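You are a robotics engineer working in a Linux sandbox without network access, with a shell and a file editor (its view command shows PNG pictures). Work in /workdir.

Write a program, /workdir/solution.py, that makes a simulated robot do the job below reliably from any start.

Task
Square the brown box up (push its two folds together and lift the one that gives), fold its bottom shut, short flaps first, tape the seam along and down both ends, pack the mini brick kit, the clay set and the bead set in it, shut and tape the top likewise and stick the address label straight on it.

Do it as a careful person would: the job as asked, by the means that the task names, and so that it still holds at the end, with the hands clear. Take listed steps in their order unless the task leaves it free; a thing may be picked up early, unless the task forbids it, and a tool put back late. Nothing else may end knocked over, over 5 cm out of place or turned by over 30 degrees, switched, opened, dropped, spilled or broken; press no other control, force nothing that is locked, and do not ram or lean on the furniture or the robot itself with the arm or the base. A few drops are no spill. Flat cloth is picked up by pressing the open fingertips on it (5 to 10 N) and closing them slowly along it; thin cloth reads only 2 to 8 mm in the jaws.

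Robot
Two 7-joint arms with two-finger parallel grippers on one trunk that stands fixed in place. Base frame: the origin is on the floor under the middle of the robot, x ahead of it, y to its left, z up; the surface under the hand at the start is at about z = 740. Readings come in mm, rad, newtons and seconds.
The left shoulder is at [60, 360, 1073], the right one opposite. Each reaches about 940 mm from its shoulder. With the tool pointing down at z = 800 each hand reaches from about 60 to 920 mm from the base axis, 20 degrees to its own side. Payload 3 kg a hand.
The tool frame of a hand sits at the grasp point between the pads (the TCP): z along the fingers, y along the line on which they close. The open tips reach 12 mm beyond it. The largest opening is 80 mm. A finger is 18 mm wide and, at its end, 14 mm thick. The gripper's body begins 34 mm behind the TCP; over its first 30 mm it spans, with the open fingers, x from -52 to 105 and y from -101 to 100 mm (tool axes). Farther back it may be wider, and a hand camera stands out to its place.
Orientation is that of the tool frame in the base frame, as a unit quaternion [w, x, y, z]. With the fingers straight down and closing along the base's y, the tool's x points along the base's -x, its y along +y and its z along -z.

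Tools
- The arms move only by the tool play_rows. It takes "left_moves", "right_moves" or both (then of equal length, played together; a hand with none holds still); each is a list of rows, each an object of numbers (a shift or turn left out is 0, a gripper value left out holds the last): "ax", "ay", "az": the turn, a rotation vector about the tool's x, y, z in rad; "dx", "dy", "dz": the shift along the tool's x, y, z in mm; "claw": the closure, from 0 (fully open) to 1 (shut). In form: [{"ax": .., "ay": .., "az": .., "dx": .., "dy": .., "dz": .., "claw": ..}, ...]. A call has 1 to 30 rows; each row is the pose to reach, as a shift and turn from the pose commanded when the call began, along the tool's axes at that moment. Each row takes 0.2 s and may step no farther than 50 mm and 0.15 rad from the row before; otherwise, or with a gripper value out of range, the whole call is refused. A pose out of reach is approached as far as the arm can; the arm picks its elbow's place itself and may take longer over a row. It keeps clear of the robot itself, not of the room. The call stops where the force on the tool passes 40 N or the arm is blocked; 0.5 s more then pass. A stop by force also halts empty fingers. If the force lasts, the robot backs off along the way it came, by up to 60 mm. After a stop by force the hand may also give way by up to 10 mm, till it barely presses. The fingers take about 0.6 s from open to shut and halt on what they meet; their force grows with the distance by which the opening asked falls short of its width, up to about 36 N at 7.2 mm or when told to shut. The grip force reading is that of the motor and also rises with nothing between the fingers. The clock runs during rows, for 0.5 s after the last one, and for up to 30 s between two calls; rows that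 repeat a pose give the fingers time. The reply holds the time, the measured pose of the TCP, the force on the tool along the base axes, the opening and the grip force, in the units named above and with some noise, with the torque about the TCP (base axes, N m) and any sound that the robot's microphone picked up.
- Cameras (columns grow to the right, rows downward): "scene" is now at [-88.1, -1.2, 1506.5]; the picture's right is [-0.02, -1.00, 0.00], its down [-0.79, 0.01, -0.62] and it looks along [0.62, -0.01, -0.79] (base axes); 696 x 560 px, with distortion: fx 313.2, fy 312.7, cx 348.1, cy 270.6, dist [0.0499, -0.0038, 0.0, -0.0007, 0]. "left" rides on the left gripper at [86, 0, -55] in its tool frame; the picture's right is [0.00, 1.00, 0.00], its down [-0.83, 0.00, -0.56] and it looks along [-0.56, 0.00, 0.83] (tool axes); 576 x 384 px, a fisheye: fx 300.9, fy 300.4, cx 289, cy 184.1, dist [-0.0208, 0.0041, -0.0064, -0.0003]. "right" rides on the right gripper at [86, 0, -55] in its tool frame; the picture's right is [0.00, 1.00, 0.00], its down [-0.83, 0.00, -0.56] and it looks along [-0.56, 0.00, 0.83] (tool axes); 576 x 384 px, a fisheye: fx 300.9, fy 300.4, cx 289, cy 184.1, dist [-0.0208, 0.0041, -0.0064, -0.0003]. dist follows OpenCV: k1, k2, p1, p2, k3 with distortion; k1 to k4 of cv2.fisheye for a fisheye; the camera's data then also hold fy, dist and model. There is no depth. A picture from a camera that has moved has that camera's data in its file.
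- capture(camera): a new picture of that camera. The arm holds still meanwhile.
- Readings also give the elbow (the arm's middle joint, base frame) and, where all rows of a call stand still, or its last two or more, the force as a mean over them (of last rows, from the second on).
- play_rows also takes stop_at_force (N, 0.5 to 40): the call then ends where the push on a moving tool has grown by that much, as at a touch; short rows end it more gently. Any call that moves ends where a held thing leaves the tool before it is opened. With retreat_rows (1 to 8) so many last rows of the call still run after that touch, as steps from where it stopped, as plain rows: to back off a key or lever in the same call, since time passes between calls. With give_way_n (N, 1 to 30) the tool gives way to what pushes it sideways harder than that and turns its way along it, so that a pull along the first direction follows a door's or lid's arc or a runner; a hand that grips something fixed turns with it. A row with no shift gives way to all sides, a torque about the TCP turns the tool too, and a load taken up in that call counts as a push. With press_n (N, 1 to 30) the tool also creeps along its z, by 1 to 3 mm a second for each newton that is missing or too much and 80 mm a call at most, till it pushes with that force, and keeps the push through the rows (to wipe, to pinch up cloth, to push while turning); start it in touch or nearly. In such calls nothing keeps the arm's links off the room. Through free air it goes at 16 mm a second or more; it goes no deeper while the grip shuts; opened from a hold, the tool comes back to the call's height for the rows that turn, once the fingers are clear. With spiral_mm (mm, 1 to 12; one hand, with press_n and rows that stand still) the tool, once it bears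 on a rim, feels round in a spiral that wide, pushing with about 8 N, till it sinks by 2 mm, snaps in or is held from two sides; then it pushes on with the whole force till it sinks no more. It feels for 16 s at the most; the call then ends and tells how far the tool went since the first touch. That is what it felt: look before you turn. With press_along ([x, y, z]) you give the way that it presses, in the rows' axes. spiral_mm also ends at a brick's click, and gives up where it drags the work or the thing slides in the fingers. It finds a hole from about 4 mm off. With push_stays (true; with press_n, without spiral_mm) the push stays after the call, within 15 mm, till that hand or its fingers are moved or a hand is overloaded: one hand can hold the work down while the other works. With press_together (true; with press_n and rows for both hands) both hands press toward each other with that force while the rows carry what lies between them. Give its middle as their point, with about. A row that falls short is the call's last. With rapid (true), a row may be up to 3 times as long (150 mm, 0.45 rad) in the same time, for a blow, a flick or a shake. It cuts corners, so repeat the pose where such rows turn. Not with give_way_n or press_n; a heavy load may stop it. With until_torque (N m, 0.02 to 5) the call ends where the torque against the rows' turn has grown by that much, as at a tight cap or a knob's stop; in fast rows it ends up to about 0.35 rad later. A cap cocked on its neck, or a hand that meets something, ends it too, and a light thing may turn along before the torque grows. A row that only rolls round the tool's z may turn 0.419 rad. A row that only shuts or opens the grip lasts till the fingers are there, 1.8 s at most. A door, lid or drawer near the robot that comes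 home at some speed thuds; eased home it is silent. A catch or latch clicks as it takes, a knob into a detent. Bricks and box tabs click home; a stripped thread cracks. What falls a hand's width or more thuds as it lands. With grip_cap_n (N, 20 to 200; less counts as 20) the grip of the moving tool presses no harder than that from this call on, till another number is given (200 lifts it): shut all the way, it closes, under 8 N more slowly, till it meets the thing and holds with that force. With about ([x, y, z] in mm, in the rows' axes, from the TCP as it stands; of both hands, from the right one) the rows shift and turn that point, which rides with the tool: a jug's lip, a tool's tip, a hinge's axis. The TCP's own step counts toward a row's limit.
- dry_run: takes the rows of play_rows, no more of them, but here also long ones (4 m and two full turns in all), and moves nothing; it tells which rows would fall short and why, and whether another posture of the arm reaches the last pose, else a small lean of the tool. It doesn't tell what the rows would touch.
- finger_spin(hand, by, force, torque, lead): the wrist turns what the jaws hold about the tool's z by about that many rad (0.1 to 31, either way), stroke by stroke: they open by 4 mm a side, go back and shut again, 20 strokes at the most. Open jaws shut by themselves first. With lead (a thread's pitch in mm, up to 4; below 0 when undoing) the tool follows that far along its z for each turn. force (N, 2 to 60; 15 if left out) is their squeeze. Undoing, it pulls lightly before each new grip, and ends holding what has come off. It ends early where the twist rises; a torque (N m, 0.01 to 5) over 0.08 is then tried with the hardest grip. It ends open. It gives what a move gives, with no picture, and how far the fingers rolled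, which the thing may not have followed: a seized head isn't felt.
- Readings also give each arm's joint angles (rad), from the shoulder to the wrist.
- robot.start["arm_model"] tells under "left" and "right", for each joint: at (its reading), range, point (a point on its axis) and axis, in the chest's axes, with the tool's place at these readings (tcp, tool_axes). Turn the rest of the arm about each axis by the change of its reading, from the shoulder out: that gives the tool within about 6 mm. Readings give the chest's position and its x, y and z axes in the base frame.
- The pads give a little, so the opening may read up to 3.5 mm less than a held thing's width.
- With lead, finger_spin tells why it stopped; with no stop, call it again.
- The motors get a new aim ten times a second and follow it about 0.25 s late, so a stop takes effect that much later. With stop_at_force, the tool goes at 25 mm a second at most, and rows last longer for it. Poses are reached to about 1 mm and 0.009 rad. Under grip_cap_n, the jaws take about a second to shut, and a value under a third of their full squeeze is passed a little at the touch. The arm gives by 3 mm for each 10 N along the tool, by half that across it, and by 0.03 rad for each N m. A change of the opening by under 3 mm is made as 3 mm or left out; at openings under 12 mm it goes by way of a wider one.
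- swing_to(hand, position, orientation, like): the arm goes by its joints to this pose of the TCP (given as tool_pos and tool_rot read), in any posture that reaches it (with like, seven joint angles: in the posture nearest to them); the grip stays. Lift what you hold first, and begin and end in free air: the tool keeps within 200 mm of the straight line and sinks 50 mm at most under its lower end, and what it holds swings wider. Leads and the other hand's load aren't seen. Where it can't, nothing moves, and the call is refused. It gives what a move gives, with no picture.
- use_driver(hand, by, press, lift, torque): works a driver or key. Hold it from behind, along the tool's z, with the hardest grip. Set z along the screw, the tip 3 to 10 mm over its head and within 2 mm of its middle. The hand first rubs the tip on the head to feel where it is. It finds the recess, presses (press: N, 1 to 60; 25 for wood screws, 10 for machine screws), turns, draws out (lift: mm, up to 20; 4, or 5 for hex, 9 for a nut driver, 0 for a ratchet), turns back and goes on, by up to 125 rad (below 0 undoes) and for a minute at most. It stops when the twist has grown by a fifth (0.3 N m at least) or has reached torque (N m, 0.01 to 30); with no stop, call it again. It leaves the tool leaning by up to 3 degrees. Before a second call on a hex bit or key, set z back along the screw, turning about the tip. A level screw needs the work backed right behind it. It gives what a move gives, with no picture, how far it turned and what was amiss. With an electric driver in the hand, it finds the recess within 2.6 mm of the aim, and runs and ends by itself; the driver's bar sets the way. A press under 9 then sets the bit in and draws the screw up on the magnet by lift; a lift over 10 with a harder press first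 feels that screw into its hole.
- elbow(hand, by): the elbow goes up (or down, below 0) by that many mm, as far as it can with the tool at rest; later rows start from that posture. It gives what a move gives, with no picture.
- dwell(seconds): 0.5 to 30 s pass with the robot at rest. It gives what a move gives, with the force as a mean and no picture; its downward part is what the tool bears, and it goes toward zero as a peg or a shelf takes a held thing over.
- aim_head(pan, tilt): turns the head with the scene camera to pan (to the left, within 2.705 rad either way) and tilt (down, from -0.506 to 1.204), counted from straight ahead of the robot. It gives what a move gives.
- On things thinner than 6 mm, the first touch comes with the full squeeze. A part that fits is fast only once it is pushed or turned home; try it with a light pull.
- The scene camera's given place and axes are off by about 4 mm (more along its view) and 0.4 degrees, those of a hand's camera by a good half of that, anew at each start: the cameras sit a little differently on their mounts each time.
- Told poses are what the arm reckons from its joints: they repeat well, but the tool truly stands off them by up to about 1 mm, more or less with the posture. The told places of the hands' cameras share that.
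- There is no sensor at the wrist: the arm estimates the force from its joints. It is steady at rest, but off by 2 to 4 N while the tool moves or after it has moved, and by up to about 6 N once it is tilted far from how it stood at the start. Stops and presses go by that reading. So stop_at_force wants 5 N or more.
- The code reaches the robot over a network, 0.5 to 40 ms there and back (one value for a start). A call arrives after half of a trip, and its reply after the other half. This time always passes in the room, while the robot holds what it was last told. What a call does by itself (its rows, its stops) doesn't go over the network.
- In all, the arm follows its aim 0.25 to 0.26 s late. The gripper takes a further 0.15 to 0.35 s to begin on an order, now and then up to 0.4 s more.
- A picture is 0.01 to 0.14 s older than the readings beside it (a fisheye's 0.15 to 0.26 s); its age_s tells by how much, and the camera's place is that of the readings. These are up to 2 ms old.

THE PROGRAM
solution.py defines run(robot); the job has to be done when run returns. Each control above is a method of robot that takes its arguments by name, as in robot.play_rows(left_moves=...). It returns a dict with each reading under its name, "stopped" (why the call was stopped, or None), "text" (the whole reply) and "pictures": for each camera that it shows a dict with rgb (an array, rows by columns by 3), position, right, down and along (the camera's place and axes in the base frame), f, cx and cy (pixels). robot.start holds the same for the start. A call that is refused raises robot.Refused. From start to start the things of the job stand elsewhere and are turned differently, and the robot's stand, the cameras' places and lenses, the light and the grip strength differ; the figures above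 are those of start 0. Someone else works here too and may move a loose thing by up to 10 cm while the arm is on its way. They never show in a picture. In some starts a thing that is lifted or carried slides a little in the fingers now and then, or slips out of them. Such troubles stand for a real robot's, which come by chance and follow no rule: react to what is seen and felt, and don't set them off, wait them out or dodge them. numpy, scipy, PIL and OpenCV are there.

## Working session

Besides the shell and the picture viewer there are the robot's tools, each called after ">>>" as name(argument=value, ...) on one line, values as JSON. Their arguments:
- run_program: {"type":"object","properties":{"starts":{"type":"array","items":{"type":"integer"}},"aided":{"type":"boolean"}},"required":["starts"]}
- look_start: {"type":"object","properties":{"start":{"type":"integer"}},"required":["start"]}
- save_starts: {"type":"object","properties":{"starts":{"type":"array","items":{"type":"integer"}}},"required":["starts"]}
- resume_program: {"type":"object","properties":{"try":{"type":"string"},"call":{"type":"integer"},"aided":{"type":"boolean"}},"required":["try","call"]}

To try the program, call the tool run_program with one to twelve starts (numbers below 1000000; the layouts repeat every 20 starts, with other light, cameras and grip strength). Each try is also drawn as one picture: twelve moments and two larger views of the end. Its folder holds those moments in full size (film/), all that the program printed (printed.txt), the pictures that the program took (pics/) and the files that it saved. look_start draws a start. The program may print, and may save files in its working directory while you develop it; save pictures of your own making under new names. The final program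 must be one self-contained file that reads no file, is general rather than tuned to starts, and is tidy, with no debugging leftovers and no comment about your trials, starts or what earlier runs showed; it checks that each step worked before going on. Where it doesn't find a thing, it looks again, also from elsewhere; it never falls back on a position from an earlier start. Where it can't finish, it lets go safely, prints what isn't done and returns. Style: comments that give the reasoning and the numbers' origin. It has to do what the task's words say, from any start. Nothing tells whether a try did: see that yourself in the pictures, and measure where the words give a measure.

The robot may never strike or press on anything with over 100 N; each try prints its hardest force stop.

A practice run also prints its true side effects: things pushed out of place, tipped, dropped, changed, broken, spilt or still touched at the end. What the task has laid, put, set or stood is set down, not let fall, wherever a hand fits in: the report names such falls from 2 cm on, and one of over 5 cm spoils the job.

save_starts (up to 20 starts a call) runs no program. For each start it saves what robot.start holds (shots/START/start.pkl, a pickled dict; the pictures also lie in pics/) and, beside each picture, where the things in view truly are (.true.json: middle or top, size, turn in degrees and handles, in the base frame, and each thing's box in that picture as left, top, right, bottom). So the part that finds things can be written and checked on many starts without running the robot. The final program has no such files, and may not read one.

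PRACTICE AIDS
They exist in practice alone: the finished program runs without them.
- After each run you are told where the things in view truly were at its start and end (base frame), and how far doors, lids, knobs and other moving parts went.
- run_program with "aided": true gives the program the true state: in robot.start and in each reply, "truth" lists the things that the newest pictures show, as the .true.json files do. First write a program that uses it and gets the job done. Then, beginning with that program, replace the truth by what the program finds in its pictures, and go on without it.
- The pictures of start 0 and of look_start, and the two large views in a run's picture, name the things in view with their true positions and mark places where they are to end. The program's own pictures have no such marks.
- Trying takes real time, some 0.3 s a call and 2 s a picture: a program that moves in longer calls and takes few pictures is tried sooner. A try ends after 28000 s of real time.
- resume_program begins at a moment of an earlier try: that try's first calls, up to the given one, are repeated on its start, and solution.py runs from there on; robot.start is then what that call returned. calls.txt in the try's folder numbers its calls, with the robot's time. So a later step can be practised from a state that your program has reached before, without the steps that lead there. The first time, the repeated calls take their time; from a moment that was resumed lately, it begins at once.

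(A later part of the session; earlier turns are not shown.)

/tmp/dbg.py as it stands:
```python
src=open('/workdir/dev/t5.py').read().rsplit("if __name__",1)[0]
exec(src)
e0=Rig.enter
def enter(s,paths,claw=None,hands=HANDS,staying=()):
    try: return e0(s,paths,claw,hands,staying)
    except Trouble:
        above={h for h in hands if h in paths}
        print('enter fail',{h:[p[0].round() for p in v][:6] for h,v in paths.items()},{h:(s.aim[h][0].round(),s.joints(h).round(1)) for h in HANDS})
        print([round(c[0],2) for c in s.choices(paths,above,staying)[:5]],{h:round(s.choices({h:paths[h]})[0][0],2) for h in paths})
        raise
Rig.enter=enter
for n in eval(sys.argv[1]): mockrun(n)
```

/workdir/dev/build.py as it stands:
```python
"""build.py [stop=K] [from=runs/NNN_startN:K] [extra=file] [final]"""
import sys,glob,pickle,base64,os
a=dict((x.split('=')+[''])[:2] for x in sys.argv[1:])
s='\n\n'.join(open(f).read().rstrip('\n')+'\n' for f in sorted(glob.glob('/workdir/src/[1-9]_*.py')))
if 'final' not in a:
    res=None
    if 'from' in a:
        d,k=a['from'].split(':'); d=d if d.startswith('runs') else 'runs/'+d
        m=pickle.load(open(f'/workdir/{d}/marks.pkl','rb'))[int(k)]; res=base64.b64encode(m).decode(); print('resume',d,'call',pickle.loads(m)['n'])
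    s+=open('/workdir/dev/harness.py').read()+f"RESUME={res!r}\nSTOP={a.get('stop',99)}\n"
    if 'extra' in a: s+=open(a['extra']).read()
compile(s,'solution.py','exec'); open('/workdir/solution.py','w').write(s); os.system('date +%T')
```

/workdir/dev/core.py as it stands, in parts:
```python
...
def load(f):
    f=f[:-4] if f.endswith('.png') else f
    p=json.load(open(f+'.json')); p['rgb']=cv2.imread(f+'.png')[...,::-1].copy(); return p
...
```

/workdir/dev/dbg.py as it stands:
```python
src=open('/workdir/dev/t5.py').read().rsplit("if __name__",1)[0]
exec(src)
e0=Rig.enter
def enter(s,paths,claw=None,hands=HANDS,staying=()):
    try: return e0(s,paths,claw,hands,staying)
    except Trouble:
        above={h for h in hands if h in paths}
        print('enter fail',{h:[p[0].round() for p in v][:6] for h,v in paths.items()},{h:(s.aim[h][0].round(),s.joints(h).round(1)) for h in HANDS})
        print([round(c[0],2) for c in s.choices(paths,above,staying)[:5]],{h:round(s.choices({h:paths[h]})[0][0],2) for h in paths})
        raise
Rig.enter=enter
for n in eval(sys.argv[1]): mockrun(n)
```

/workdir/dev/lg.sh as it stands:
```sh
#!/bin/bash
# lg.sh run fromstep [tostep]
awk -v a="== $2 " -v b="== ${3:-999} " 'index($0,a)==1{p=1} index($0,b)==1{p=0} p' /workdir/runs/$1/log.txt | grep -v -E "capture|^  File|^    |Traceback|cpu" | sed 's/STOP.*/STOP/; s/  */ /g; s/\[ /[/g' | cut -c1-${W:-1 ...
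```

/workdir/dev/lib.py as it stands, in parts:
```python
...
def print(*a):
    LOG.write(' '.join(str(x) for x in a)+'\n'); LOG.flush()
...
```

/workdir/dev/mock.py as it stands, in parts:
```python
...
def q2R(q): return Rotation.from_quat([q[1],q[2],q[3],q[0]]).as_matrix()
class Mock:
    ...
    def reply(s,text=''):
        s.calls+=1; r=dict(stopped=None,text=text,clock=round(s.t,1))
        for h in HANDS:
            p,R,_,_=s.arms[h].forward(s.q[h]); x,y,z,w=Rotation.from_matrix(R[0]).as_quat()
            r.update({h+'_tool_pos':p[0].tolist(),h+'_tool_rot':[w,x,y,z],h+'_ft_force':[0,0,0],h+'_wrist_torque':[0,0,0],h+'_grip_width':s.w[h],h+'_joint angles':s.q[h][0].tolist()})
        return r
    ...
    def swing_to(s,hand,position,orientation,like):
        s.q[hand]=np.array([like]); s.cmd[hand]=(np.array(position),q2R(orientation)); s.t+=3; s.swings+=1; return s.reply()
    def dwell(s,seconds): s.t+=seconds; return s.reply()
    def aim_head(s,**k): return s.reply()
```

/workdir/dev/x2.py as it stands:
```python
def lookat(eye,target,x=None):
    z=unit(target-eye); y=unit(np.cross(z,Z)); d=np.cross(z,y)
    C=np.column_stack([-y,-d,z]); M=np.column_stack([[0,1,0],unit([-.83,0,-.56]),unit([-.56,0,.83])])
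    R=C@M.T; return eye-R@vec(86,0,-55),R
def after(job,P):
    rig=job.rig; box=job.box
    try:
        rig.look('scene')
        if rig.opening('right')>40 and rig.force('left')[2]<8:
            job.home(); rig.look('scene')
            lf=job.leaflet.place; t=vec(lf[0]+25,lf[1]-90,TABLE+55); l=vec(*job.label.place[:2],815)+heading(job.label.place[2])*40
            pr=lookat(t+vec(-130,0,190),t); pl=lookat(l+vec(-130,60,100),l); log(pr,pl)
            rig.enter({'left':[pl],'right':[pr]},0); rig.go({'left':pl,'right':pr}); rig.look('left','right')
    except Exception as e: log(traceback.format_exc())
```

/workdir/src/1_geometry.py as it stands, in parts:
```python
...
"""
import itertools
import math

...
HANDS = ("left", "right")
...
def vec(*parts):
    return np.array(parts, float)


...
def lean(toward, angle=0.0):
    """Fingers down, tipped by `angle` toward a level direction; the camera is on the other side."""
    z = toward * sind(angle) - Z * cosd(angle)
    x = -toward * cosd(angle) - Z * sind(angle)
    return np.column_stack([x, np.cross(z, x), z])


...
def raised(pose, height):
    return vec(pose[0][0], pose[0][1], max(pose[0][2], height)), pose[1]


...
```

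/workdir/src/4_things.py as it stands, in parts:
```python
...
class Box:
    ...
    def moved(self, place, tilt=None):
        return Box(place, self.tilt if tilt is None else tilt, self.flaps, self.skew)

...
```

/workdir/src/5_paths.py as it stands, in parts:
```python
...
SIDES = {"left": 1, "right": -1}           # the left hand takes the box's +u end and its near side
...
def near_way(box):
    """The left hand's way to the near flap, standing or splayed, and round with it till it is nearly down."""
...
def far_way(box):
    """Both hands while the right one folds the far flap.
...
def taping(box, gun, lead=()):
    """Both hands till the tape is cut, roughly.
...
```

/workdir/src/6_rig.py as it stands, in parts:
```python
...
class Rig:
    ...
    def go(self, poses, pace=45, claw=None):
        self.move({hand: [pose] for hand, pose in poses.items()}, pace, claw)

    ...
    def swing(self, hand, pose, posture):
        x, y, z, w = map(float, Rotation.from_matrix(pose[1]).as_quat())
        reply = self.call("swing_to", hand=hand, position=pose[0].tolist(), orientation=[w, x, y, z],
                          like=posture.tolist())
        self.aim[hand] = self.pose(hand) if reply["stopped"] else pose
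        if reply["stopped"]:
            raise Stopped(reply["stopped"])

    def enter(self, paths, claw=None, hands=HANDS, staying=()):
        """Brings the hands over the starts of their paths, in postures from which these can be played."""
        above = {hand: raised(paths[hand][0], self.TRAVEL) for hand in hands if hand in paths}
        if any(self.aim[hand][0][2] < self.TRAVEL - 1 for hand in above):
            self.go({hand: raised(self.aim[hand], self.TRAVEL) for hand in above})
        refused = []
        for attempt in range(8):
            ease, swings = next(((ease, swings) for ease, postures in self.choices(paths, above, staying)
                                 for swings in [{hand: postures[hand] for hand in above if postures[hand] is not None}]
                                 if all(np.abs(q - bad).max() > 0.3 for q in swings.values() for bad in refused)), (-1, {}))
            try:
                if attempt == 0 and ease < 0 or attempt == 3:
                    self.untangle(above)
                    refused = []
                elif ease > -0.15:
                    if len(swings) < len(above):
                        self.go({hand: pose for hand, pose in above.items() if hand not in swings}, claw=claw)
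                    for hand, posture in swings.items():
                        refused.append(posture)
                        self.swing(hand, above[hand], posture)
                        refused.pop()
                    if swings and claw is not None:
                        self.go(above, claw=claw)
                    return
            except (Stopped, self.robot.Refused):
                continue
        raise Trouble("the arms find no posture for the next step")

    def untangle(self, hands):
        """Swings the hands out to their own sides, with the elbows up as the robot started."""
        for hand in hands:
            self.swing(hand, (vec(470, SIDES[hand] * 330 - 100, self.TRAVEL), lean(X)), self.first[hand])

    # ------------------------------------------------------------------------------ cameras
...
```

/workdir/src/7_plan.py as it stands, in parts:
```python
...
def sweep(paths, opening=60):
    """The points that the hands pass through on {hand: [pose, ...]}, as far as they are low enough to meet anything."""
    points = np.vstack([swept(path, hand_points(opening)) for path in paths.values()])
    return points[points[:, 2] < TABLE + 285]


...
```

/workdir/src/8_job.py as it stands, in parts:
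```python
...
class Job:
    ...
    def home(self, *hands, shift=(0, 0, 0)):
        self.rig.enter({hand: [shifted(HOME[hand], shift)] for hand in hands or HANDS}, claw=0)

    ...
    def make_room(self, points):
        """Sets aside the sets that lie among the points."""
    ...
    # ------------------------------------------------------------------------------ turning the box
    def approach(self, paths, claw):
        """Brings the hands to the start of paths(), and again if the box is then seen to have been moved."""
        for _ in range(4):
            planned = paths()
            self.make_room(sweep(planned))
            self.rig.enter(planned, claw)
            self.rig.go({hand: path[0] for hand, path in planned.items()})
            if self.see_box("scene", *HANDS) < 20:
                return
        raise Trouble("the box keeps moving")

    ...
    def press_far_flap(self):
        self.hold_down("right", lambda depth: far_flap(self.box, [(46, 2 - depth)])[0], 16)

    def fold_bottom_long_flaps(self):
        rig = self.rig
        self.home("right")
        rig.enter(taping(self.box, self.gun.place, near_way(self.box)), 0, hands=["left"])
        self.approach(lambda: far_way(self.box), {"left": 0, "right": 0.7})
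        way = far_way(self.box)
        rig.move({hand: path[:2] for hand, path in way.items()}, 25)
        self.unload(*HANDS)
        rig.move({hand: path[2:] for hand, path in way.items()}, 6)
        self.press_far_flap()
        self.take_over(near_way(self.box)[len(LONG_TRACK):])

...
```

```bash
cd /workdir; ls runs/031_start7/pics | tail; cat runs/031_start7/printed.txt; W=220 dev/lg.sh 031_start7 22 | tail -60; cd dev; V=1 OMP_NUM_THREADS=1 python dbg.py "[7]"
```

```text
466_scene.json
466_scene.png
467_left.json
467_left.png
468_right.json
468_right.png
473_right.json
473_right.png
510_scene.json
510_scene.png
FAILED at 26 make way for the tape gun: Stopped('stopped in row 1 (left hand): the force on the tool passed its limit at 40 N (the readings are from after the stop); the commanded pose is now the measured one')
 #396 552s hold_down L[419 -242 867] F[23 -17 14] w80 T[-0.5 0.8 1.6] R[455 -253 859] F[-17 7 29] w24 T[0.4 0.5 -0.3] gap31(14, 15) box[504 -218 792] y-115 w90 b90,90,90,90 t90,90,73,90 
 #397 553s hold_down L[419 -242 867] F[23 -17 15] w80 T[-0.4 0.9 1.6] R[455 -253 859] F[-17 7 28] w24 T[0.4 0.6 -0.3] gap31(14, 15) 
 #398 554s hold_down L[419 -242 866] F[24 -18 17] w80 T[-0.3 1. 1.6] R[455 -253 859] F[-17 7 29] w24 T[0.4 0.5 -0.3] gap31(14, 15) box[504 -218 792] y-115 w90 b90,90,90,90 t90,90,74,90 
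 #399 555s hand_over L[408 -240 864] F[3 -3 10] w79 T[0.2 0.8 0.4] R[483 -267 897] F[-2 -2 -1] w24 T[0.4 -0.1 -0.3] box[494 -223 792] y-119 w90 b90,90,90,90 t90,90,76,87 
 #400 556s hold_down L[408 -240 864] F[3 -2 8] w80 T[0.1 0.8 0.3] box[493 -223 792] y-119 w90 b90,90,90,90 t90,90,76,86 
 #401 556s hold_down L[408 -240 864] F[3 -2 10] w80 T[0.1 0.8 0.3] 
 #402 557s hold_down L[408 -240 864] F[3 -2 11] w79 T[0.2 0.9 0.3] box[493 -223 792] y-119 w90 b90,90,90,90 t90,90,76,87 
 #403 558s hold_down L[408 -240 863] F[3 -2 13] w79 T[0.3 0.9 0.3] 
 #404 559s hold_down L[408 -240 862] F[4 -2 15] w79 T[0.4 1.1 0.4] box[493 -223 792] y-119 w90 b90,90,90,90 t90,90,77,88 
 #405 559s hold_down L[408 -240 862] F[4 -2 16] w79 T[0.5 1.1 0.4] 
 #406 560s hold_down L[408 -240 861] F[4 -2 18] w79 T[0.6 1.2 0.4] box[493 -223 792] y-119 w90 b90,90,90,90 t90,90,78,89 
 #407 561s hold_down L[408 -240 861] F[4 -2 19] w79 T[0.7 1.2 0.4] 
 #408 562s hold_down L[408 -240 860] F[4 -3 21] w79 T[0.9 1.4 0.4] box[493 -223 792] y-119 w90 b90,90,90,90 t90,90,78,90 
 refit [427.1 -190.6 68. ] -> [420. -188.6 63.3] skew -4.8 flaps [89. 88. 82. 82. 90. 90. 91. 90.] match 0.37 true [417. -181. 792. -119. 90.]
== 24 pick up the tape gun (call 411, 562s)
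 #412 564s enter L[408 -240 860] F[4 -4 21] w79 T[1. 1.3 0.5] R[484 -267 1130] F[0 -1 -2] w24 box[493 -223 792] y-119 w90 b90,90,90,90 t90,90,79,90 
 #413 568s swing swing_to L[408 -240 860] F[4 -2 22] w79 T[1. 1.4 0.3] R[470 -430 1130] F[1 0 -2] w24 qr[-0.2 -0.4 -0. 2.4 -0. 1.2 -0.2] 
 #414 569s enter L[407 -240 860] F[4 -2 21] w79 T[1. 1.4 0.4] R[436 -618 1130] F[0 -1 -1] w64 
 #415 571s fetch_gun L[407 -240 860] F[3 -2 24] w79 T[1. 1.3 0.4] R[437 -618 879] F[0 0 -1] w64 
 find tape gun: [477.6 -593.8 9.9] (0.0s) err [-3.4 1.2 -0.1]
 #417 572s fetch_gun L[407 -240 860] F[3 -3 22] w79 T[1. 1.3 0.4] R[436 -618 809] F[-1 0 -1] w64 
 #418 573s fetch_gun L[407 -240 860] F[3 -3 22] w79 T[0.9 1.3 0.3] R[437 -618 769] F[-1 0 1] w64 
 #419 575s grip L[407 -240 860] F[3 -3 21] w79 T[0.9 1.3 0.3] R[436 -618 769] F[-1 -1 1] w22 
== 25 tape the top's first end (call 419, 575s)
 #420 580s start_tape L[407 -240 860] F[3 -4 21] w79 T[1. 1.3 0.4] R[518 6 1142] F[-1 -2 -7] w22 T[0.3 0.2 -0.6] 
 #421 582s start_tape L[407 -240 860] F[3 -3 22] w79 T[1. 1.4 0.3] R[503 -23 976] F[0 -1 -8] w22 T[0.3 0.4 -0.5] 
 #422 583s roll L[407 -240 860] F[3 -2 22] w79 T[1. 1.3 0.3] R[502 -27 976] F[0 -1 -7] w22 T[0.2 0.3 -0.6] 
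 #423 584s roll L[407 -240 860] F[3 -2 22] w79 T[1. 1.3 0.3] R[501 -28 976] F[0 0 -8] w22 T[0.5 0.2 -0.6] 
 #424 585s roll L[407 -240 860] F[3 -2 22] w79 T[1. 1.3 0.3] R[500 -30 976] F[2 2 -8] w22 T[0.8 0.1 -0.5] 
 #425 585s roll L[407 -240 860] F[3 -3 22] w79 T[1. 1.3 0.3] R[499 -32 976] F[2 4 -7] w22 T[1.1 0. -0.6] | heard: rip 
 #426 586s roll L[407 -240 860] F[3 -2 21] w79 T[1. 1.3 0.3] R[497 -34 976] F[2 2 -9] w22 T[1.4 -0. -0.8] 
 #427 587s roll L[407 -240 860] F[3 -3 21] w79 T[1. 1.3 0.3] R[496 -36 976] F[1 4 -8] w22 T[1.3 -0.1 -0.7] 
 #428 588s roll L[407 -240 860] F[3 -3 21] w79 T[1. 1.3 0.3] R[495 -38 976] F[3 6 -8] w22 T[1.4 -0.1 -0.5] 
 #429 588s roll L[407 -240 860] F[3 -3 22] w79 T[1. 1.3 0.3] R[495 -38 976] F[1 4 -8] w22 T[1.3 -0.1 -0.7] box[493 -224 792] y-119 w90 b90,90,90,90 t90,90,79,90 
 #430 589s roll L[407 -240 860] F[3 -3 22] w79 T[1. 1.3 0.3] R[495 -39 988] F[3 4 -9] w22 T[1.4 -0.2 -0.7] | heard: snap, rip 
 #431 590s roll L[407 -240 860] F[3 -3 22] w79 T[1. 1.4 0.3] R[494 -40 1002] F[2 4 -10] w22 T[1.4 -0.1 -0.7] gap39(8, 15) box[492 -224 792] y-119 w90 b90,90,90,90 t90,90,79,90 
 #432 591s roll L[407 -240 860] F[3 -3 21] w79 T[1. 1.3 0.3] R[494 -41 1016] F[2 3 -9] w22 T[1.4 -0.1 -0.8] gap36(8, 15) | heard: rip 
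 #433 592s roll L[407 -240 860] F[2 -3 21] w79 T[1. 1.3 0.3] R[494 -41 1027] F[2 4 -8] w23 T[1.3 -0.3 -0.6] gap33(8, 15) 
 #434 596s start_tape L[407 -240 860] F[2 -2 22] w79 T[1. 1.3 0.2] R[459 -111 1045] F[4 5 -7] w22 T[1.2 -0.3 -0.6] gap23(8, 16) 
 #435 597s roll L[407 -240 860] F[3 -3 21] w79 T[1. 1.3 0.3] R[456 -117 1044] F[2 5 -7] w22 T[1.4 -0.1 -0.6] gap22(8, 16) 
 #436 597s roll L[407 -240 860] F[2 -3 22] w79 T[1. 1.3 0.3] R[456 -118 1043] F[2 5 -7] w22 T[1.3 -0.2 -0.6] gap22(8, 16) 
 #437 598s roll L[407 -240 860] F[2 -3 22] w79 T[1. 1.3 0.2] R[456 -117 1042] F[1 4 -7] w22 T[1.2 -0.1 -0.7] gap22(8, 16) box[492 -224 792] y-120 w90 b90,90,90,90 t90,90,79,90 
 #438 599s roll L[407 -240 860] F[2 -3 21] w79 T[1. 1.3 0.2] R[456 -117 1041] F[2 5 -8] w22 T[1.2 -0.2 -0.6] gap22(8, 16) 
 #439 600s roll L[407 -240 860] F[2 -3 22] w79 T[1. 1.3 0.2] R[456 -117 1040] F[2 4 -8] w22 T[1.1 -0.1 -0.6] gap22(8, 16) 
 #440 600s roll L[407 -240 860] F[2 -2 22] w80 T[0.9 1.3 0.2] R[456 -117 1038] F[2 4 -8] w22 T[1.1 -0.2 -0.7] gap23(8, 16) 
 #441 601s roll L[407 -240 860] F[2 -3 22] w80 T[0.9 1.3 0.2] R[456 -117 1037] F[3 3 -7] w22 T[0.9 -0.3 -0.7] gap21(8, 16) 
 #442 602s roll L[407 -240 860] F[2 -3 22] w80 T[0.9 1.3 0.2] R[457 -117 1037] F[2 1 -4] w22 T[0.9 -0.2 -0.7] gap22(8, 16) 
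 #443 602s roll L[407 -240 860] F[2 -3 22] w80 T[0.9 1.3 0.2] R[456 -118 1037] F[3 1 -2] w22 T[1. -0.1 -0.7] gap22(8, 16) 
 #444 603s roll L[407 -240 860] F[2 -3 21] w80 T[1. 1.3 0.2] R[456 -117 1036] F[3 2 0] w22 T[1.1 -0.1 -0.6] gap22(8, 16) 
 #445 604s roll L[407 -240 860] F[2 -3 22] w80 T[0.9 1.4 0.2] R[452 -122 1035] F[2 4 -4] w23 T[1.4 -0.1 -0.7] gap21(8, 16) 
 #446 604s roll L[407 -240 860] F[2 -2 22] w80 T[0.9 1.4 0.2] R[450 -128 1033] F[2 6 -5] w23 T[1.4 -0.3 -0.7] gap21(8, 16) 
 #447 605s roll L[406 -240 860] F[2 -3 22] w80 T[1. 1.3 0.2] R[446 -135 1031] F[3 8 -9] w24 T[1.5 -0.2 -0.5] gap20(8, 16) 
== 26 make way for the tape gun (call 447, 605s)
 #448 608s make_way L[370 -157 878] F[3 -8 26] w79 T[-0.4 0.1 -1.8] R[445 -135 1032] F[0 7 -5] w24 T[1.4 0. -0.2] box[451 -200 792] y-120 w90 b90,90,90,90 t90,89,76,71 
 #449 609s hold_down L[370 -157 877] F[2 -8 34] w79 T[-0.3 -0.1 -1.5] R[445 -135 1032] F[0 8 -6] w24 T[1.5 -0. -0.2] box[451 -200 792] y-120 w90 b90,90,90,90 t90,89,76,72 
 #450 610s hold_down L[370 -157 876] F[2 -6 37] w79 T[-0.3 -0.2 -1.8] R[445 -135 1031] F[1 7 -6] w24 T[1.4 -0. -0.3] box[451 -200 792] y-120 w90 b90,90,90,90 t90,89,77,72 
 #451 610s hold_down L[369 -157 879] F[0 1 8] w80 T[0. 0.1 -0.5] R[444 -134 1032] F[0 2 -6] w24 T[0.9 0.1 -0.6] gap111(16, 15) ql[0. 0.7 1.1 2.2 -2.1 0.9 2.1] qr[0. 0.5 0.2 1.8 0.8 2.2 0.2] STOP
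<run_path>.Stopped: stopped in row 1 (left hand): the force on the tool passed its limit at 40 N (the readings are from after the stop); the commanded pose is now the measured one

== end (call 452, 610s)
enter fail {'left': [array([ 279., -159., 1065.]), array([ 303., -168., 1015.]), array([ 331., -179., 1016.]), array([ 362., -190., 1007.]), array([ 384., -197.,  990.]), array([ 384., -197.,  990.])], 'right': [array([ 439., -614., 1100.]), array([ 439., -614., 1100.]), array([ 439., -614., 1100.]), array([ 439., -614., 1100.]), array([ 439., -614., 1100.]), array([ 439., -614., 1100.])]} {'left': (array([ 470.,  230., 1130.]), array([[ 0.3,  0.1,  0.1,  2.2, -0. ,  0.9,  0.4]])), 'right': (array([ 500., -440., 1130.]), array([[-1.9, -1. ,  1.2,  2. ,  0.7,  1.9, -0.9]]))}
[np.float64(-1.24), np.float64(-1.24), np.float64(-1.24), np.float64(-1.24), np.float64(-1.24)] {'left': np.float64(0.13), 'right': np.float64(0.48)}
 7 [ 430 -160   68] FAIL 6 fold_bottom_long_flaps: the arms find no posture for the next step line 5 | sim 98s swings 6 cpu 20
```

View /workdir/runs/031_start7/film.png

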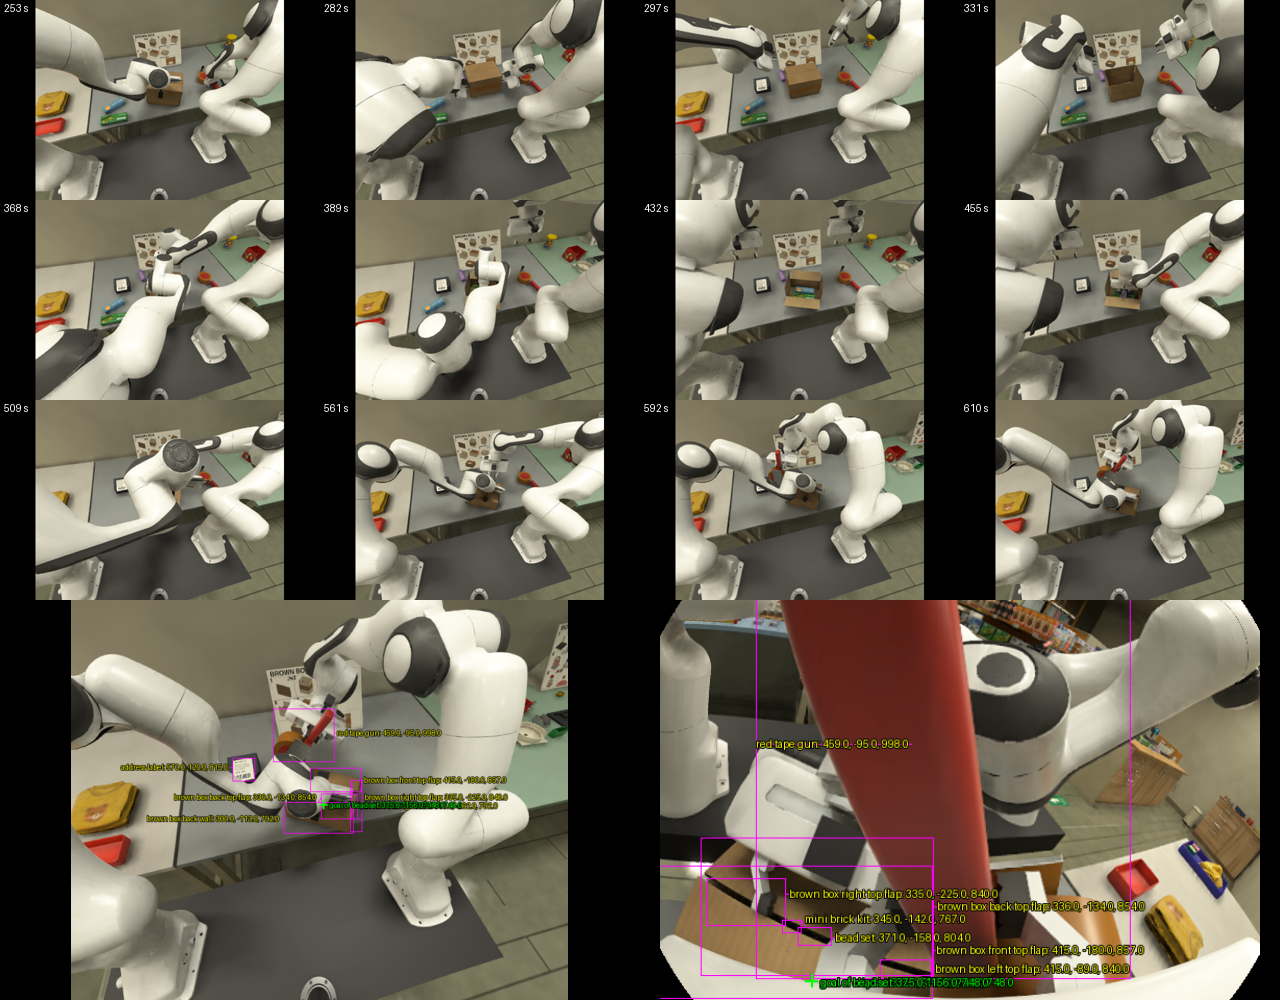

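```bash
cd /workdir; for d in runs/020_* runs/021_* runs/024_* runs/025_start7 runs/030_start7; do echo $d $(stat -c %y $d/solution.py | cut -c12-19) $(stat -c %y $d/printed.txt | cut -c12-19) $(stat -c %y $d/film.png | cut -c12-19) $(tail -1 $d/calls.txt | cut -c1-60); done; cat dev/t3.py | head -40; cat dev/core.py
```

```text
runs/020_start14 20:19:50 20:19:59 00:00:00 5 6.7 s capture
runs/020_start15 20:19:22 20:19:28 00:00:00 5 4.9 s capture
runs/020_start3 20:19:23 20:19:33 00:00:00 5 6.3 s capture
runs/020_start4 20:19:23 20:19:31 00:00:00 5 6.1 s capture
runs/020_start6 20:19:23 20:19:30 00:00:00 5 4.4 s capture
runs/021_start0 20:46:20 20:47:29 00:00:00 34 32.5 s play_rows
runs/021_start2 20:46:19 20:47:05 00:00:00 22 17.0 s capture
runs/021_start7 20:46:19 20:47:26 00:00:00 32 32.2 s play_rows
runs/024_start0 20:58:07 20:59:34 00:00:00 40 43.9 s play_rows
runs/024_start7 20:58:07 20:58:50 00:00:00 20 20.0 s play_rows
runs/025_start7 21:01:43 21:04:51 00:00:00 88 117.4 s play_rows
runs/030_start7 21:39:33 21:49:35 00:00:00 369 475.1 s play_rows
exec(open('/workdir/dev/mock.py').read())
LL=pickle.load(open('/workdir/dev/layouts.pkl','rb'))
def world(n):
    L=layout(n); th={'mini brick kit':set_of('brick kit'),'clay set':set_of('clay set'),'bead set':set_of('bead set'),'address label':Label(),'red tape gun':Thing('gun','red',GUN_RED,GUN_BODY),'box leaflet':Leaflet()}
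    for k,t in th.items(): t.place=L[k]
    if th['red tape gun'].place is None: th['red tape gun'].place=LL[n][0]['gun']
    if th['box leaflet'].place is None: th['box leaflet'].place=vec(L['edge'][0]+510,L['brown box'][1],0)
    return L,th
if __name__=='__main__':
  for n in eval(sys.argv[1]):
    L,th=world(n); rig=Rig(Mock(n)); T=list(th.values()); P=Planner(rig,(vec(L['edge'][0],0,TABLE),X),T[4],T[3:],T[:3]); t0=time.time()
    def tag(pts): return ''.join(t.name[1] for t in T[:3] if Obstacles([t]).room(pts)<5)
    pl=P.flat_place(L['brown box']); o=f"{n:2d} e{L['edge'][0]:.0f} slide {pl-L['brown box']} {tag(P.flat_points(pl))} {time.time()-t0:.0f}s"
    c=P.to_bottom_work(opened(pl))
    if c is None: print(o,'no W'); continue
    o+=f" W{c.goal.place} {[round(P.ease(s),2) for s in [c.whole()]+P.work_stages(c.goal)]} {tag(np.vstack([P.carry_points(c),P.work_points(c.goal)]))} {time.time()-t0:.0f}s"
    c=P.to_side(c.goal)
    if c is None: print(o,'no M'); continue
    o+=f" M{c.goal.place} {P.ease(c.whole()):.2f} {tag(P.carry_points(c))} {time.time()-t0:.0f}s"
    w=P.top_work_place(c.goal)
    if w is None: print(o,'no W2'); continue
    b=c.goal.moved(w,0); o+=f" W2{w} {[round(P.ease(s),2) for s in P.work_stages(b)]} {tag(P.work_points(b))} direct {P.ease(Carry(c.goal,b,65).whole()):.2f} {time.time()-t0:.0f}s"
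    print(o.replace('np.float64',''),flush=True)
import glob,json,pickle,sys,os
for f in sorted(glob.glob('/workdir/src/[1-9]_*.py')): exec(compile(open(f).read(),f,'exec'))
np.set_printoptions(suppress=True,precision=1,linewidth=200)
def load(f):
    f=f[:-4] if f.endswith('.png') else f
    p=json.load(open(f+'.json')); p['rgb']=cv2.imread(f+'.png')[...,::-1].copy(); return p
def truths(n):
    T={}
    for f in glob.glob(f'/workdir/shots/{n}/pics/*.true.json'):
        for t in json.load(open(f))['things']: T[t['name']]=t
    return T
def tile(ims,cols):
    H=max(i.shape[0] for i in ims);W=max(i.shape[1] for i in ims)
    ims=[np.pad(i,((0,H-i.shape[0]+2),(0,W-i.shape[1]+2),(0,0))) for i in ims]
    while len(ims)%cols: ims.append(np.zeros_like(ims[0]))
    return np.vstack([np.hstack(ims[i:i+cols]) for i in range(0,len(ims),cols)])
def show(view,shapes=(),mask=None):
    h=view.hsv.copy(); h[...,0]%=360; im=np.clip(cv2.cvtColor(h,cv2.COLOR_HSV2BGR)*130,0,255).astype(np.uint8); im[~view.valid]//=3
    if mask is not None:
        cv2.drawContours(im,cv2.findContours(mask.astype(np.uint8),cv2.RETR_LIST,cv2.CHAIN_APPROX_NONE)[0],-1,(255,255,0),1)
    for parts in shapes:
        w,n=outline(view,parts)
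        for p in view.pixels(w@np.vstack(parts)): cv2.circle(im,tuple(np.round(p*4).astype(int).tolist()),3,(0,255,255),-1,shift=2)
    return im
```

```bash
cd /workdir; python - <<'E'
import re
p='src/8_job.py'; s=open(p).read()
s=s.replace('''        self.home("right")
        rig.enter(taping(self.box, self.gun.place, near_way(self.box)), 0, hands=["left"])
        self.approach(lambda: far_way(self.box), {"left": 0, "right": 0.7})
''','''        rig.untangle(["right"])
        rig.enter(taping(self.box, self.gun.place, near_way(self.box)), 0, hands=["left"])
        self.approach(lambda: far_way(self.box), {"left": 0, "right": 0.7}, staying=["left"])
''')
s=s.replace('''    def approach(self, paths, claw):
        """Brings the hands to the start of paths(), and again if the box is then seen to have been moved."""
        for _ in range(4):
            planned = paths()
            self.make_room(sweep(planned))
            self.rig.enter(planned, claw)
''','''    def approach(self, paths, claw, staying=()):
        """Brings the hands to the start of paths(), and again if the box is then seen to have been moved."""
        for _ in range(4):
            planned = paths()
            self.make_room(sweep(planned))
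            self.rig.enter(planned, claw, [hand for hand in HANDS if hand not in staying], staying)
''')
open(p,'w').write(s)
p='src/6_rig.py'; s=open(p).read()
s=s.replace('''        above = {hand: raised(paths[hand][0], self.TRAVEL) for hand in hands if hand in paths}
        if any(self.aim[hand][0][2] < self.TRAVEL - 1 for hand in above):
            self.go({hand: raised(self.aim[hand], self.TRAVEL) for hand in above})
''','''        above = {hand: raised(paths[hand][0], self.TRAVEL) for hand in hands if hand in paths}
        self.rise(above)
''')
s=s.replace('''    def untangle(self, hands):
        """Swings the hands out to their own sides, with the elbows up as the robot started."""
        for hand in hands:
            self.swing(hand, (vec(470, SIDES[hand] * 330 - 100, self.TRAVEL), lean(X)), self.first[hand])
''','''    def rise(self, hands):
        if any(self.aim[hand][0][2] < self.TRAVEL - 1 for hand in hands):
            self.go({hand: raised(self.aim[hand], self.TRAVEL) for hand in hands})

    def untangle(self, hands):
        """Takes the hands out to their own sides, with the elbows up as the robot started.

        The robot refuses a swing for which it finds no way; from another place it mostly finds one.
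        """
        self.rise(hands)
        for hand in hands:
            side = vec(470, SIDES[hand] * 330 - 100, self.TRAVEL)
            for via in (side, side + (90, 0, 60), side + (0, SIDES[hand] * 150, 120), None):
                try:
                    self.swing(hand, (side, lean(X)), self.first[hand])
                    break
                except (Stopped, self.robot.Refused):
                    if via is not None:
                        with contextlib.suppress(Stopped):
                            self.go({hand: (via, self.aim[hand][1])})
''')
open(p,'w').write(s)
p='src/1_geometry.py'; s=open(p).read()
s=s.replace("import itertools\n","import contextlib\nimport itertools\n")
open(p,'w').write(s)
E
cd dev; V=1 OMP_NUM_THREADS=1 python dbg.py "[7]" & V=1 OMP_NUM_THREADS=1 python dbg.py "[0]"; wait
```

```text
 0 [ 430 -160   68] gap6=-9 ['fold_bottom_long_flaps:327'] row 0 balls [15, 14] L[ 483.  -29. 1040.] [-1.5 -0.2  2.2  2.   0.2  1.   0.2] R[ 470. -430. 1130.] [ 0.2 -0.3  0.1  2.5  0.   1.   0.3]
 [ 460 -200   90] [ 430 -160   68] brL clL(room -1) beR | sim 481s swings 20 cpu 30
 7 [ 430 -160   68] gap6=25 ['fold_bottom_long_flaps:327'] row 2 balls [15, 8] L[ 483.  -29. 1130.] [-1.5 -0.1  2.2  1.9  0.1  1.2  0.3] R[ 470. -430. 1130.] [ 0.2 -0.   0.1  2.2  0.   0.9  0.3]
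 [ 480 -200   90] [ 430 -160   68] brL clL beR | sim 478s swings 17 cpu 32
```

```bash
cd /workdir; python - <<'E'
p='dev/mock.py'; s=open(p).read()
s=s.replace("s.q[hand]=np.array([like]); s.cmd[hand]=(np.array(position),q2R(orientation)); s.t+=3; s.swings+=1; return s.reply()",
"s.q[hand]=np.array([like]); s.cmd[hand]=(np.array(position),q2R(orientation)); s.t+=3; s.swings+=1\n        for _ in range(20): s.q[hand],_m=s.arms[hand].approach(s.q[hand],s.cmd[hand])\n        return s.reply()")
open(p,'w').write(s)
p='dev/build.py'; s=open(p).read()
s=s.replace("res=base64.b64encode(m).decode();","m=pickle.dumps({**pickle.loads(m),**({'k':int(a['k'])} if 'k' in a else {})}); res=base64.b64encode(m).decode();")
open(p,'w').write(s)
E
python dev/build.py from=030_start7:22 k=21 extra=dev/x2.py; python -c "
import pickle
m=pickle.load(open('runs/030_start7/marks.pkl','rb')); s=pickle.loads(m[22]); print(s['job'].keys(), s['job']['box']['place'], s['job']['box']['flaps'])"
```

```text
22:09:52
resume runs/030_start7 call 369
dict_keys(['flat', 'sets', 'gun', 'label', 'leaflet', 'box', 'edge', 'unloaded', 'rest', 'touch']) [ 427.11017269 -190.57100775   68.02598651] [ 88.82670171  88.12987831  82.34762554  82.11445651  67.
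  67.         -81.50827524 -81.04149231]
```

>>> resume_program(try="runs/030_start7", call=369, aided=true)

```text
start 7: the program ran to its end; ended at 501 s after 14 calls; force stops 0; side effects: order box left top is still touched; order box right top is still touched; order box front top is still touched; picture: runs/032_start7/film.png
truly, at the start (base frame, mm): brown box middle [470.0, -155.0, 742.0], turned -90.0 degrees; mini brick kit middle [314.0, 197.0, 760.0], turned 87.0 degrees; brown box inside top [425.0, -155.0, 828.0], turned -90.0 degrees; clay set middle [426.0, 196.0, 760.0], turned -67.0 degrees; bead set middle [692.0, -53.0, 757.0], turned 8.0 degrees; address label middle [570.0, 120.0, 815.0], turned -90.0 degrees; label feeder middle [596.0, 120.0, 777.0], turned -90.0 degrees; brown box back top flap middle [564.0, -325.0, 752.0], turned to 0.0 degrees (shut 90.0, open 0.0); brown box front top flap middle [564.0, -155.0, 742.0], turned to 0.0 degrees (shut 90.0, open 0.0); brown box left top flap middle [560.0, -120.0, 749.0], turned to 0.0 degrees (shut 90.0, open 0.0); brown box back wall middle [470.0, -325.0, 752.0], turned to 178.0 degrees (shut 90.0, open 0.0); brown box left wall middle [470.0, -120.0, 749.0], turned to 2.0 degrees (shut 90.0, open 0.0); brown box back bottom flap middle [376.0, -325.0, 752.0], turned to 0.0 degrees (shut 90.0, open 0.0); brown box front bottom flap middle [376.0, -155.0, 742.0], turned to 0.0 degrees (shut 90.0, open 0.0); brown box left bottom flap middle [380.0, -120.0, 749.0], turned to 0.0 degrees (shut 90.0, open 0.0); box leaflet middle [869.0, -260.0, 873.0], turned -90.0 degrees
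truly, at the end (base frame, mm): brown box middle [509.0, -220.0, 792.0], turned -112.0 degrees; mini brick kit middle [397.0, -177.0, 767.0], turned 68.0 degrees; clay set middle [456.0, -203.0, 767.0], turned -113.0 degrees; bead set middle [426.0, -190.0, 804.0], turned -22.0 degrees; address label middle [570.0, 120.0, 815.0], turned -90.0 degrees; brown box right top flap middle [399.0, -261.0, 835.0], turned to 95.4 degrees (shut 90.0, open 0.0); brown box back wall middle [348.0, -156.0, 792.0], turned to 90.3 degrees (shut 90.0, open 0.0); brown box front top flap middle [469.0, -204.0, 842.0], turned to 90.6 degrees (shut 90.0, open 0.0); brown box back top flap middle [308.0, -140.0, 849.0], turned to -82.3 degrees (shut 90.0, open 0.0); brown box left top flap middle [458.0, -115.0, 835.0], turned to 95.7 degrees (shut 90.0, open 0.0); brown box right wall middle [383.0, -301.0, 792.0], turned to 89.7 degrees (shut 90.0, open 0.0); brown box right bottom flap middle [399.0, -261.0, 745.0], turned to 89.9 degrees (shut 90.0, open 0.0); brown box front bottom flap middle [469.0, -204.0, 742.0], turned to 90.2 degrees (shut 90.0, open 0.0); brown box left bottom flap middle [458.0, -115.0, 745.0], turned to 89.9 degrees (shut 90.0, open 0.0); brown box left wall middle [474.0, -75.0, 792.0], turned to 89.7 degrees (shut 90.0, open 0.0); red tape gun middle [481.0, -595.0, 769.0], turned 10.0 degrees
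truly, parts that move: brown box back top flap turns from 90 (shut) to 0 (open) degrees: 0 at the start, -82.3 to 0 on the way, -82.3 at the end; brown box front top flap turns from 90 (shut) to 0 (open) degrees: 0 at the start, -80.4 to 90.6 on the way, 90.6 at the end; brown box left top flap turns from 90 (shut) to 0 (open) degrees: 0 at the start, 0 to 95.8 on the way, 95.7 at the end; brown box back wall turns from 90 (shut) to 0 (open) degrees: 178 at the start, 90.3 to 178 on the way, 90.3 at the end; brown box left wall turns from 90 (shut) to 0 (open) degrees: 2 at the start, 2 to 89.7 on the way, 89.7 at the end; brown box back bottom flap turns from 90 (shut) to 0 (open) degrees: 0 at the start, 0 to 90 on the way, 90 at the end; brown box front bottom flap turns from 90 (shut) to 0 (open) degrees: 0 at the start, 0 to 90.2 on the way, 90.2 at the end; brown box left bottom flap turns from 90 (shut) to 0 (open) degrees: 0 at the start, 0 to 89.9 on the way, 89.9 at the end
FAILED at 21 fold the top's long flaps: Trouble('the flaps do not lie flat')
```

```bash
cd /workdir; W=250 dev/lg.sh 032_start7 21
```

```text
== 21 fold the top's long flaps (call 369, 475s)
 #370 477s rise L[480 -60 1130] F[0 -1 0] w80 R[375 -321 1130] F[0 -1 -1] w80 box[510 -221 792] y-112 w90 b90,90,90,90 t66,70,-82,-80 
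 #371 478s swing swing_to L[376 -170 1130] F[1 -1 1] w80 gap3(15, 14) ql[-0.7 -0.7 1.5 1.9 0.7 1. 0.2] 
 #372 483s swing swing_to R[602 -320 1130] F[-2 2 0] w80 qr[-1. 0.9 1.5 1.5 -0.4 1.9 -2.2] 
 #373 485s enter L[376 -170 1130] F[-2 0 2] w80 R[602 -320 1130] F[0 -2 -1] w24 
 #374 487s approach L[377 -170 903] F[1 1 2] w80 R[602 -320 960] F[-1 0 -1] w24 
 refit [427.1 -190.6 68. ] -> [423.4 -189.5 65.9] skew 0.7 flaps [89. 88. 83. 82. 67. 67. -81. -85.] match 0.49 true [429. -189. 792. -112. 90.]
 refit [377.1 -190.6 68. ] -> [419.2 -189.1 66.3] skew -0.8 flaps [89. 88. 82. 82. 67. 67. -80. -84.] match 0.45 true [429. -189. 792. -112. 90.]
 refit [427.1 -240.6 68. ] -> [409.4 -223.8 69.4] skew -0.9 flaps [89. 88. 82. 82. 67. 67. -80. -82.] match 0.00 true [429. -189. 792. -112. 90.]
 refit [427.1 -140.6 68. ] -> [431. -163.9 67.4] skew -1.3 flaps [89. 88. 82. 82. 67. 67. -80. -84.] match 0.28 true [429. -189. 792. -112. 90.]
 refit [477.1 -190.6 68. ] -> [427.7 -186.3 68.6] skew -0.2 flaps [89. 88. 83. 82. 65. 67. -81. -85.] match 0.37 true [429. -189. 792. -112. 90.]
 refit [377.1 -240.6 68. ] -> [397.2 -249.3 69.3] skew -0.5 flaps [89. 88. 82. 82. 67. 67. -80. -82.] match 0.17 true [429. -189. 792. -112. 90.]
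 refit [377.1 -140.6 68. ] -> [426.5 -184. 68.9] skew -1.0 flaps [89. 88. 83. 82. 67. 67. -82. -79.] match 0.44 true [429. -189. 792. -112. 90.]
 refit [477.1 -240.6 68. ] -> [437.8 -209.6 65.1] skew -1.7 flaps [89. 88. 82. 82. 68. 66. -83. -83.] match 0.00 true [429. -189. 792. -112. 90.]
 refit [477.1 -140.6 68. ] -> [447.6 -128. 66.5] skew -1.6 flaps [89. 88. 82. 82. 67. 67. -80. -84.] match 0.21 true [429. -189. 792. -112. 90.]
 refit [327.1 -190.6 68. ] -> [352.5 -194.7 71.6] skew -1.0 flaps [89. 88. 82. 82. 67. 67. -80. -81.] match 0.00 true [429. -189. 792. -112. 90.]
 refit [427.1 -290.6 68. ] -> [412.6 -285.3 67.6] skew -0.9 flaps [89. 88. 82. 82. 68. 67. -83. -79.] match 0.00 true [429. -189. 792. -112. 90.]
 refit [427.1 -90.6 68. ] -> [436.9 -85.5 84.1] skew -2.3 flaps [89. 88. 83. 82. 67. 67. -80. -81.] match 0.11 true [429. -189. 792. -112. 90.]
 refit [527.1 -190.6 68. ] -> [499.5 -200.5 70.2] skew 3.7 flaps [89. 88. 82. 82. 72. 71. -91. -73.] match 0.12 true [429. -189. 792. -112. 90.]
 refit [327.1 -240.6 68. ] -> [345.2 -252.8 60.7] skew -1.2 flaps [89. 88. 82. 82. 67. 67. -74. -81.] match 0.12 true [429. -189. 792. -112. 90.]
 refit [327.1 -140.6 68. ] -> [336.6 -150.6 71.1] skew -3.8 flaps [89. 88. 82. 82. 67. 67. -93. -81.] match 0.00 true [429. -189. 792. -112. 90.]
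 refit [377.1 -290.6 68. ] -> [384.3 -290.7 72. ] skew -0.9 flaps [89. 88. 82. 82. 67. 69. -80. -82.] match 0.15 true [429. -189. 792. -112. 90.]
 refit [377.1 -90.6 68. ] -> [384. -97. 61.9] skew -0.8 flaps [89. 88. 82. 82. 67. 67. -80. -81.] match 0.00 true [429. -189. 792. -112. 90.]
 refit [477.1 -290.6 68. ] -> [469.8 -286.6 63.8] skew -1.2 flaps [89. 88. 82. 82. 70. 67. -91. -71.] match 0.06 true [429. -189. 792. -112. 90.]
 refit [477.1 -90.6 68. ] -> [462.3 -90.6 66.9] skew -1.1 flaps [89. 88. 82. 82. 67. 67. -80. -85.] match 0.00 true [429. -189. 792. -112. 90.]
 refit [527.1 -240.6 68. ] -> [526.8 -229.2 65.5] skew 3.7 flaps [89. 88. 82. 82. 75. 76. -95. -89.] match 0.18 true [429. -189. 792. -112. 90.]
 refit [527.1 -140.6 68. ] -> [549.7 -149.4 65.5] skew -0.9 flaps [89. 88. 82. 82. 67. 75. -93. -81.] match 0.11 true [429. -189. 792. -112. 90.]
 refit [327.1 -290.6 68. ] -> [328.9 -287.8 51. ] skew -0.1 flaps [89. 88. 82. 82. 67. 67. -76. -81.] match 0.05 true [429. -189. 792. -112. 90.]
 refit [327.1 -90.6 68. ] -> [309.4 -73.5 82.9] skew -0.9 flaps [89. 88. 82. 82. 67. 67. -78. -81.] match 0.00 true [429. -189. 792. -112. 90.]
 refit [527.1 -290.6 68. ] -> [536.7 -292.5 57.9] skew 2.3 flaps [89. 88. 82. 82. 70. 67. -99. -84.] match 0.06 true [429. -189. 792. -112. 90.]
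 refit [527.1 -90.6 68. ] -> [504.8 -89.5 73.8] skew -0.7 flaps [89. 88. 82. 82. 67. 67. -87. -80.] match 0.00 true [429. -189. 792. -112. 90.]
 #378 490s fold_top_long_flaps L[374 -167 849] F[1 -2 5] w80 box[509 -220 792] y-112 w90 b90,90,90,90 t96,96,-82,-80 
 #379 492s fold_top_long_flaps R[586 -322 825] F[-1 -1 -1] w24 
 #380 499s fold_top_long_flaps R[458 -265 878] F[-2 -4 5] w24 T[0.3 0.1 -0.3] box[509 -220 792] y-112 w90 b90,90,90,90 t96,95,-82,60 
 #381 500s fold_top_long_flaps R[453 -263 859] F[1 -6 10] w24 box[509 -220 792] y-112 w90 b90,90,90,90 t96,95,-82,91 
 #382 501s hold_down R[453 -263 859] F[0 -5 21] w24 
<run_path>.Trouble: the flaps do not lie flat

== end (call 383, 501s)
```

```bash
cd /workdir; cat dev/replay.py; sed -i 's/far_flap(self.box, \[(46, 2 - depth)\])\[0\], 16)/far_flap(self.box, [(46, 14 - depth)])[0], 16, 6)/' src/8_job.py; python dev/build.py from=030_start7:22 k=21 extra=dev/x2.py; ls runs/032_start7/pics
```

```text
"""Mock robot set to a checkpoint: J, M = at('025_start7', 6)"""
exec(open('/workdir/dev/mock.py').read())
H=open('/workdir/dev/harness.py').read(); exec(H[H.index('def freeze'):])
def at(run,k):
    s=pickle.loads(pickle.load(open(f'/workdir/runs/{run}/marks.pkl','rb'))[k]); M=Mock(int(run.split('start')[1]))
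    M.start=dict(s['last'],arm_model=s['arm_model']); M.arms={h:Arm(M.start,h) for h in HANDS}; M.q={h:np.array([s['last'][h+'_joint angles']]) for h in HANDS}; M.cmd=dict(s['aim'])
    J=Job(M); J.__dict__.update(thaw(s['job'])); J.rig.aim,J.rig.first=dict(s['aim']),s['first']; J.see_box=lambda *a,**k:0
    return J,M
def gap(M):
    (cl,rl),(cr,rr)=(M.arms[h].balls(M.q[h]) for h in HANDS); d=cdist(cl[0],cr[0])-rl[:,None]-rr; i,j=np.unravel_index(d.argmin(),d.shape); return round(d.min()),int(i),int(j),cl[0][i].round(),cr[0][j].round()
22:12:17
resume runs/030_start7 call 369
424_scene.json
424_scene.png
425_left.json
425_left.png
426_right.json
426_right.png
432_scene.json
432_scene.png
```

>>> resume_program(try="runs/030_start7", call=369, aided=true)

```text
start 7: the program ran to its end; ended at 630 s after 117 calls; force stops 0; side effects: none; picture: runs/033_start7/film.png
truly, at the start (base frame, mm): brown box middle [470.0, -155.0, 742.0], turned -90.0 degrees; mini brick kit middle [314.0, 197.0, 760.0], turned 87.0 degrees; brown box inside top [425.0, -155.0, 828.0], turned -90.0 degrees; clay set middle [426.0, 196.0, 760.0], turned -67.0 degrees; bead set middle [692.0, -53.0, 757.0], turned 8.0 degrees; address label middle [570.0, 120.0, 815.0], turned -90.0 degrees; label feeder middle [596.0, 120.0, 777.0], turned -90.0 degrees; brown box back top flap middle [564.0, -325.0, 752.0], turned to 0.0 degrees (shut 90.0, open 0.0); brown box front top flap middle [564.0, -155.0, 742.0], turned to 0.0 degrees (shut 90.0, open 0.0); brown box left top flap middle [560.0, -120.0, 749.0], turned to 0.0 degrees (shut 90.0, open 0.0); brown box back wall middle [470.0, -325.0, 752.0], turned to 178.0 degrees (shut 90.0, open 0.0); brown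 box left wall middle [470.0, -120.0, 749.0], turned to 2.0 degrees (shut 90.0, open 0.0); brown box back bottom flap middle [376.0, -325.0, 752.0], turned to 0.0 degrees (shut 90.0, open 0.0); brown box front bottom flap middle [376.0, -155.0, 742.0], turned to 0.0 degrees (shut 90.0, open 0.0); brown box left bottom flap middle [380.0, -120.0, 749.0], turned to 0.0 degrees (shut 90.0, open 0.0); box leaflet middle [869.0, -260.0, 873.0], turned -90.0 degrees
truly, at the end (base frame, mm): brown box middle [509.0, -220.0, 792.0], turned -112.0 degrees; mini brick kit middle [397.0, -177.0, 767.0], turned 68.0 degrees; clay set middle [456.0, -203.0, 767.0], turned -113.0 degrees; bead set middle [426.0, -190.0, 804.0], turned -22.0 degrees; address label middle [570.0, 120.0, 815.0], turned -90.0 degrees; brown box right top flap middle [399.0, -261.0, 839.0], turned to 90.0 degrees (shut 90.0, open 0.0); label feeder middle [596.0, 120.0, 777.0], turned -90.0 degrees; brown box front top flap middle [469.0, -204.0, 843.0], turned to 90.2 degrees (shut 90.0, open 0.0); brown box left top flap middle [458.0, -115.0, 839.0], turned to 90.0 degrees (shut 90.0, open 0.0); brown box right wall middle [383.0, -301.0, 792.0], turned to 89.6 degrees (shut 90.0, open 0.0); brown box left wall middle [474.0, -75.0, 792.0], turned to 89.6 degrees (shut 90.0, open 0.0); red tape gun middle [481.0, -594.0, 769.0], turned 10.0 degrees; brown box back top flap middle [388.0, -172.0, 843.0], turned to 90.3 degrees (shut 90.0, open 0.0); brown box right bottom flap middle [399.0, -261.0, 745.0], turned to 89.7 degrees (shut 90.0, open 0.0)
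truly, parts that move: brown box back top flap turns from 90 (shut) to 0 (open) degrees: 0 at the start, -82.3 to 90.3 on the way, 90.3 at the end; brown box front top flap turns from 90 (shut) to 0 (open) degrees: 0 at the start, -80.4 to 90.6 on the way, 90.2 at the end; brown box left top flap turns from 90 (shut) to 0 (open) degrees: 0 at the start, 0 to 95.7 on the way, 90 at the end; brown box back wall turns from 90 (shut) to 0 (open) degrees: 178 at the start, 90.3 to 178 on the way, 90.4 at the end; brown box left wall turns from 90 (shut) to 0 (open) degrees: 2 at the start, 2 to 89.7 on the way, 89.6 at the end; brown box back bottom flap turns from 90 (shut) to 0 (open) degrees: 0 at the start, 0 to 90 on the way, 90 at the end; brown box front bottom flap turns from 90 (shut) to 0 (open) degrees: 0 at the start, 0 to 90 on the way, 90 at the end; brown box left bottom flap turns from 90 (shut) to 0 (open) degrees: 0 at the start, 0 to 89.9 on the way, 89.8 at the end
reached 28 at 625s
```

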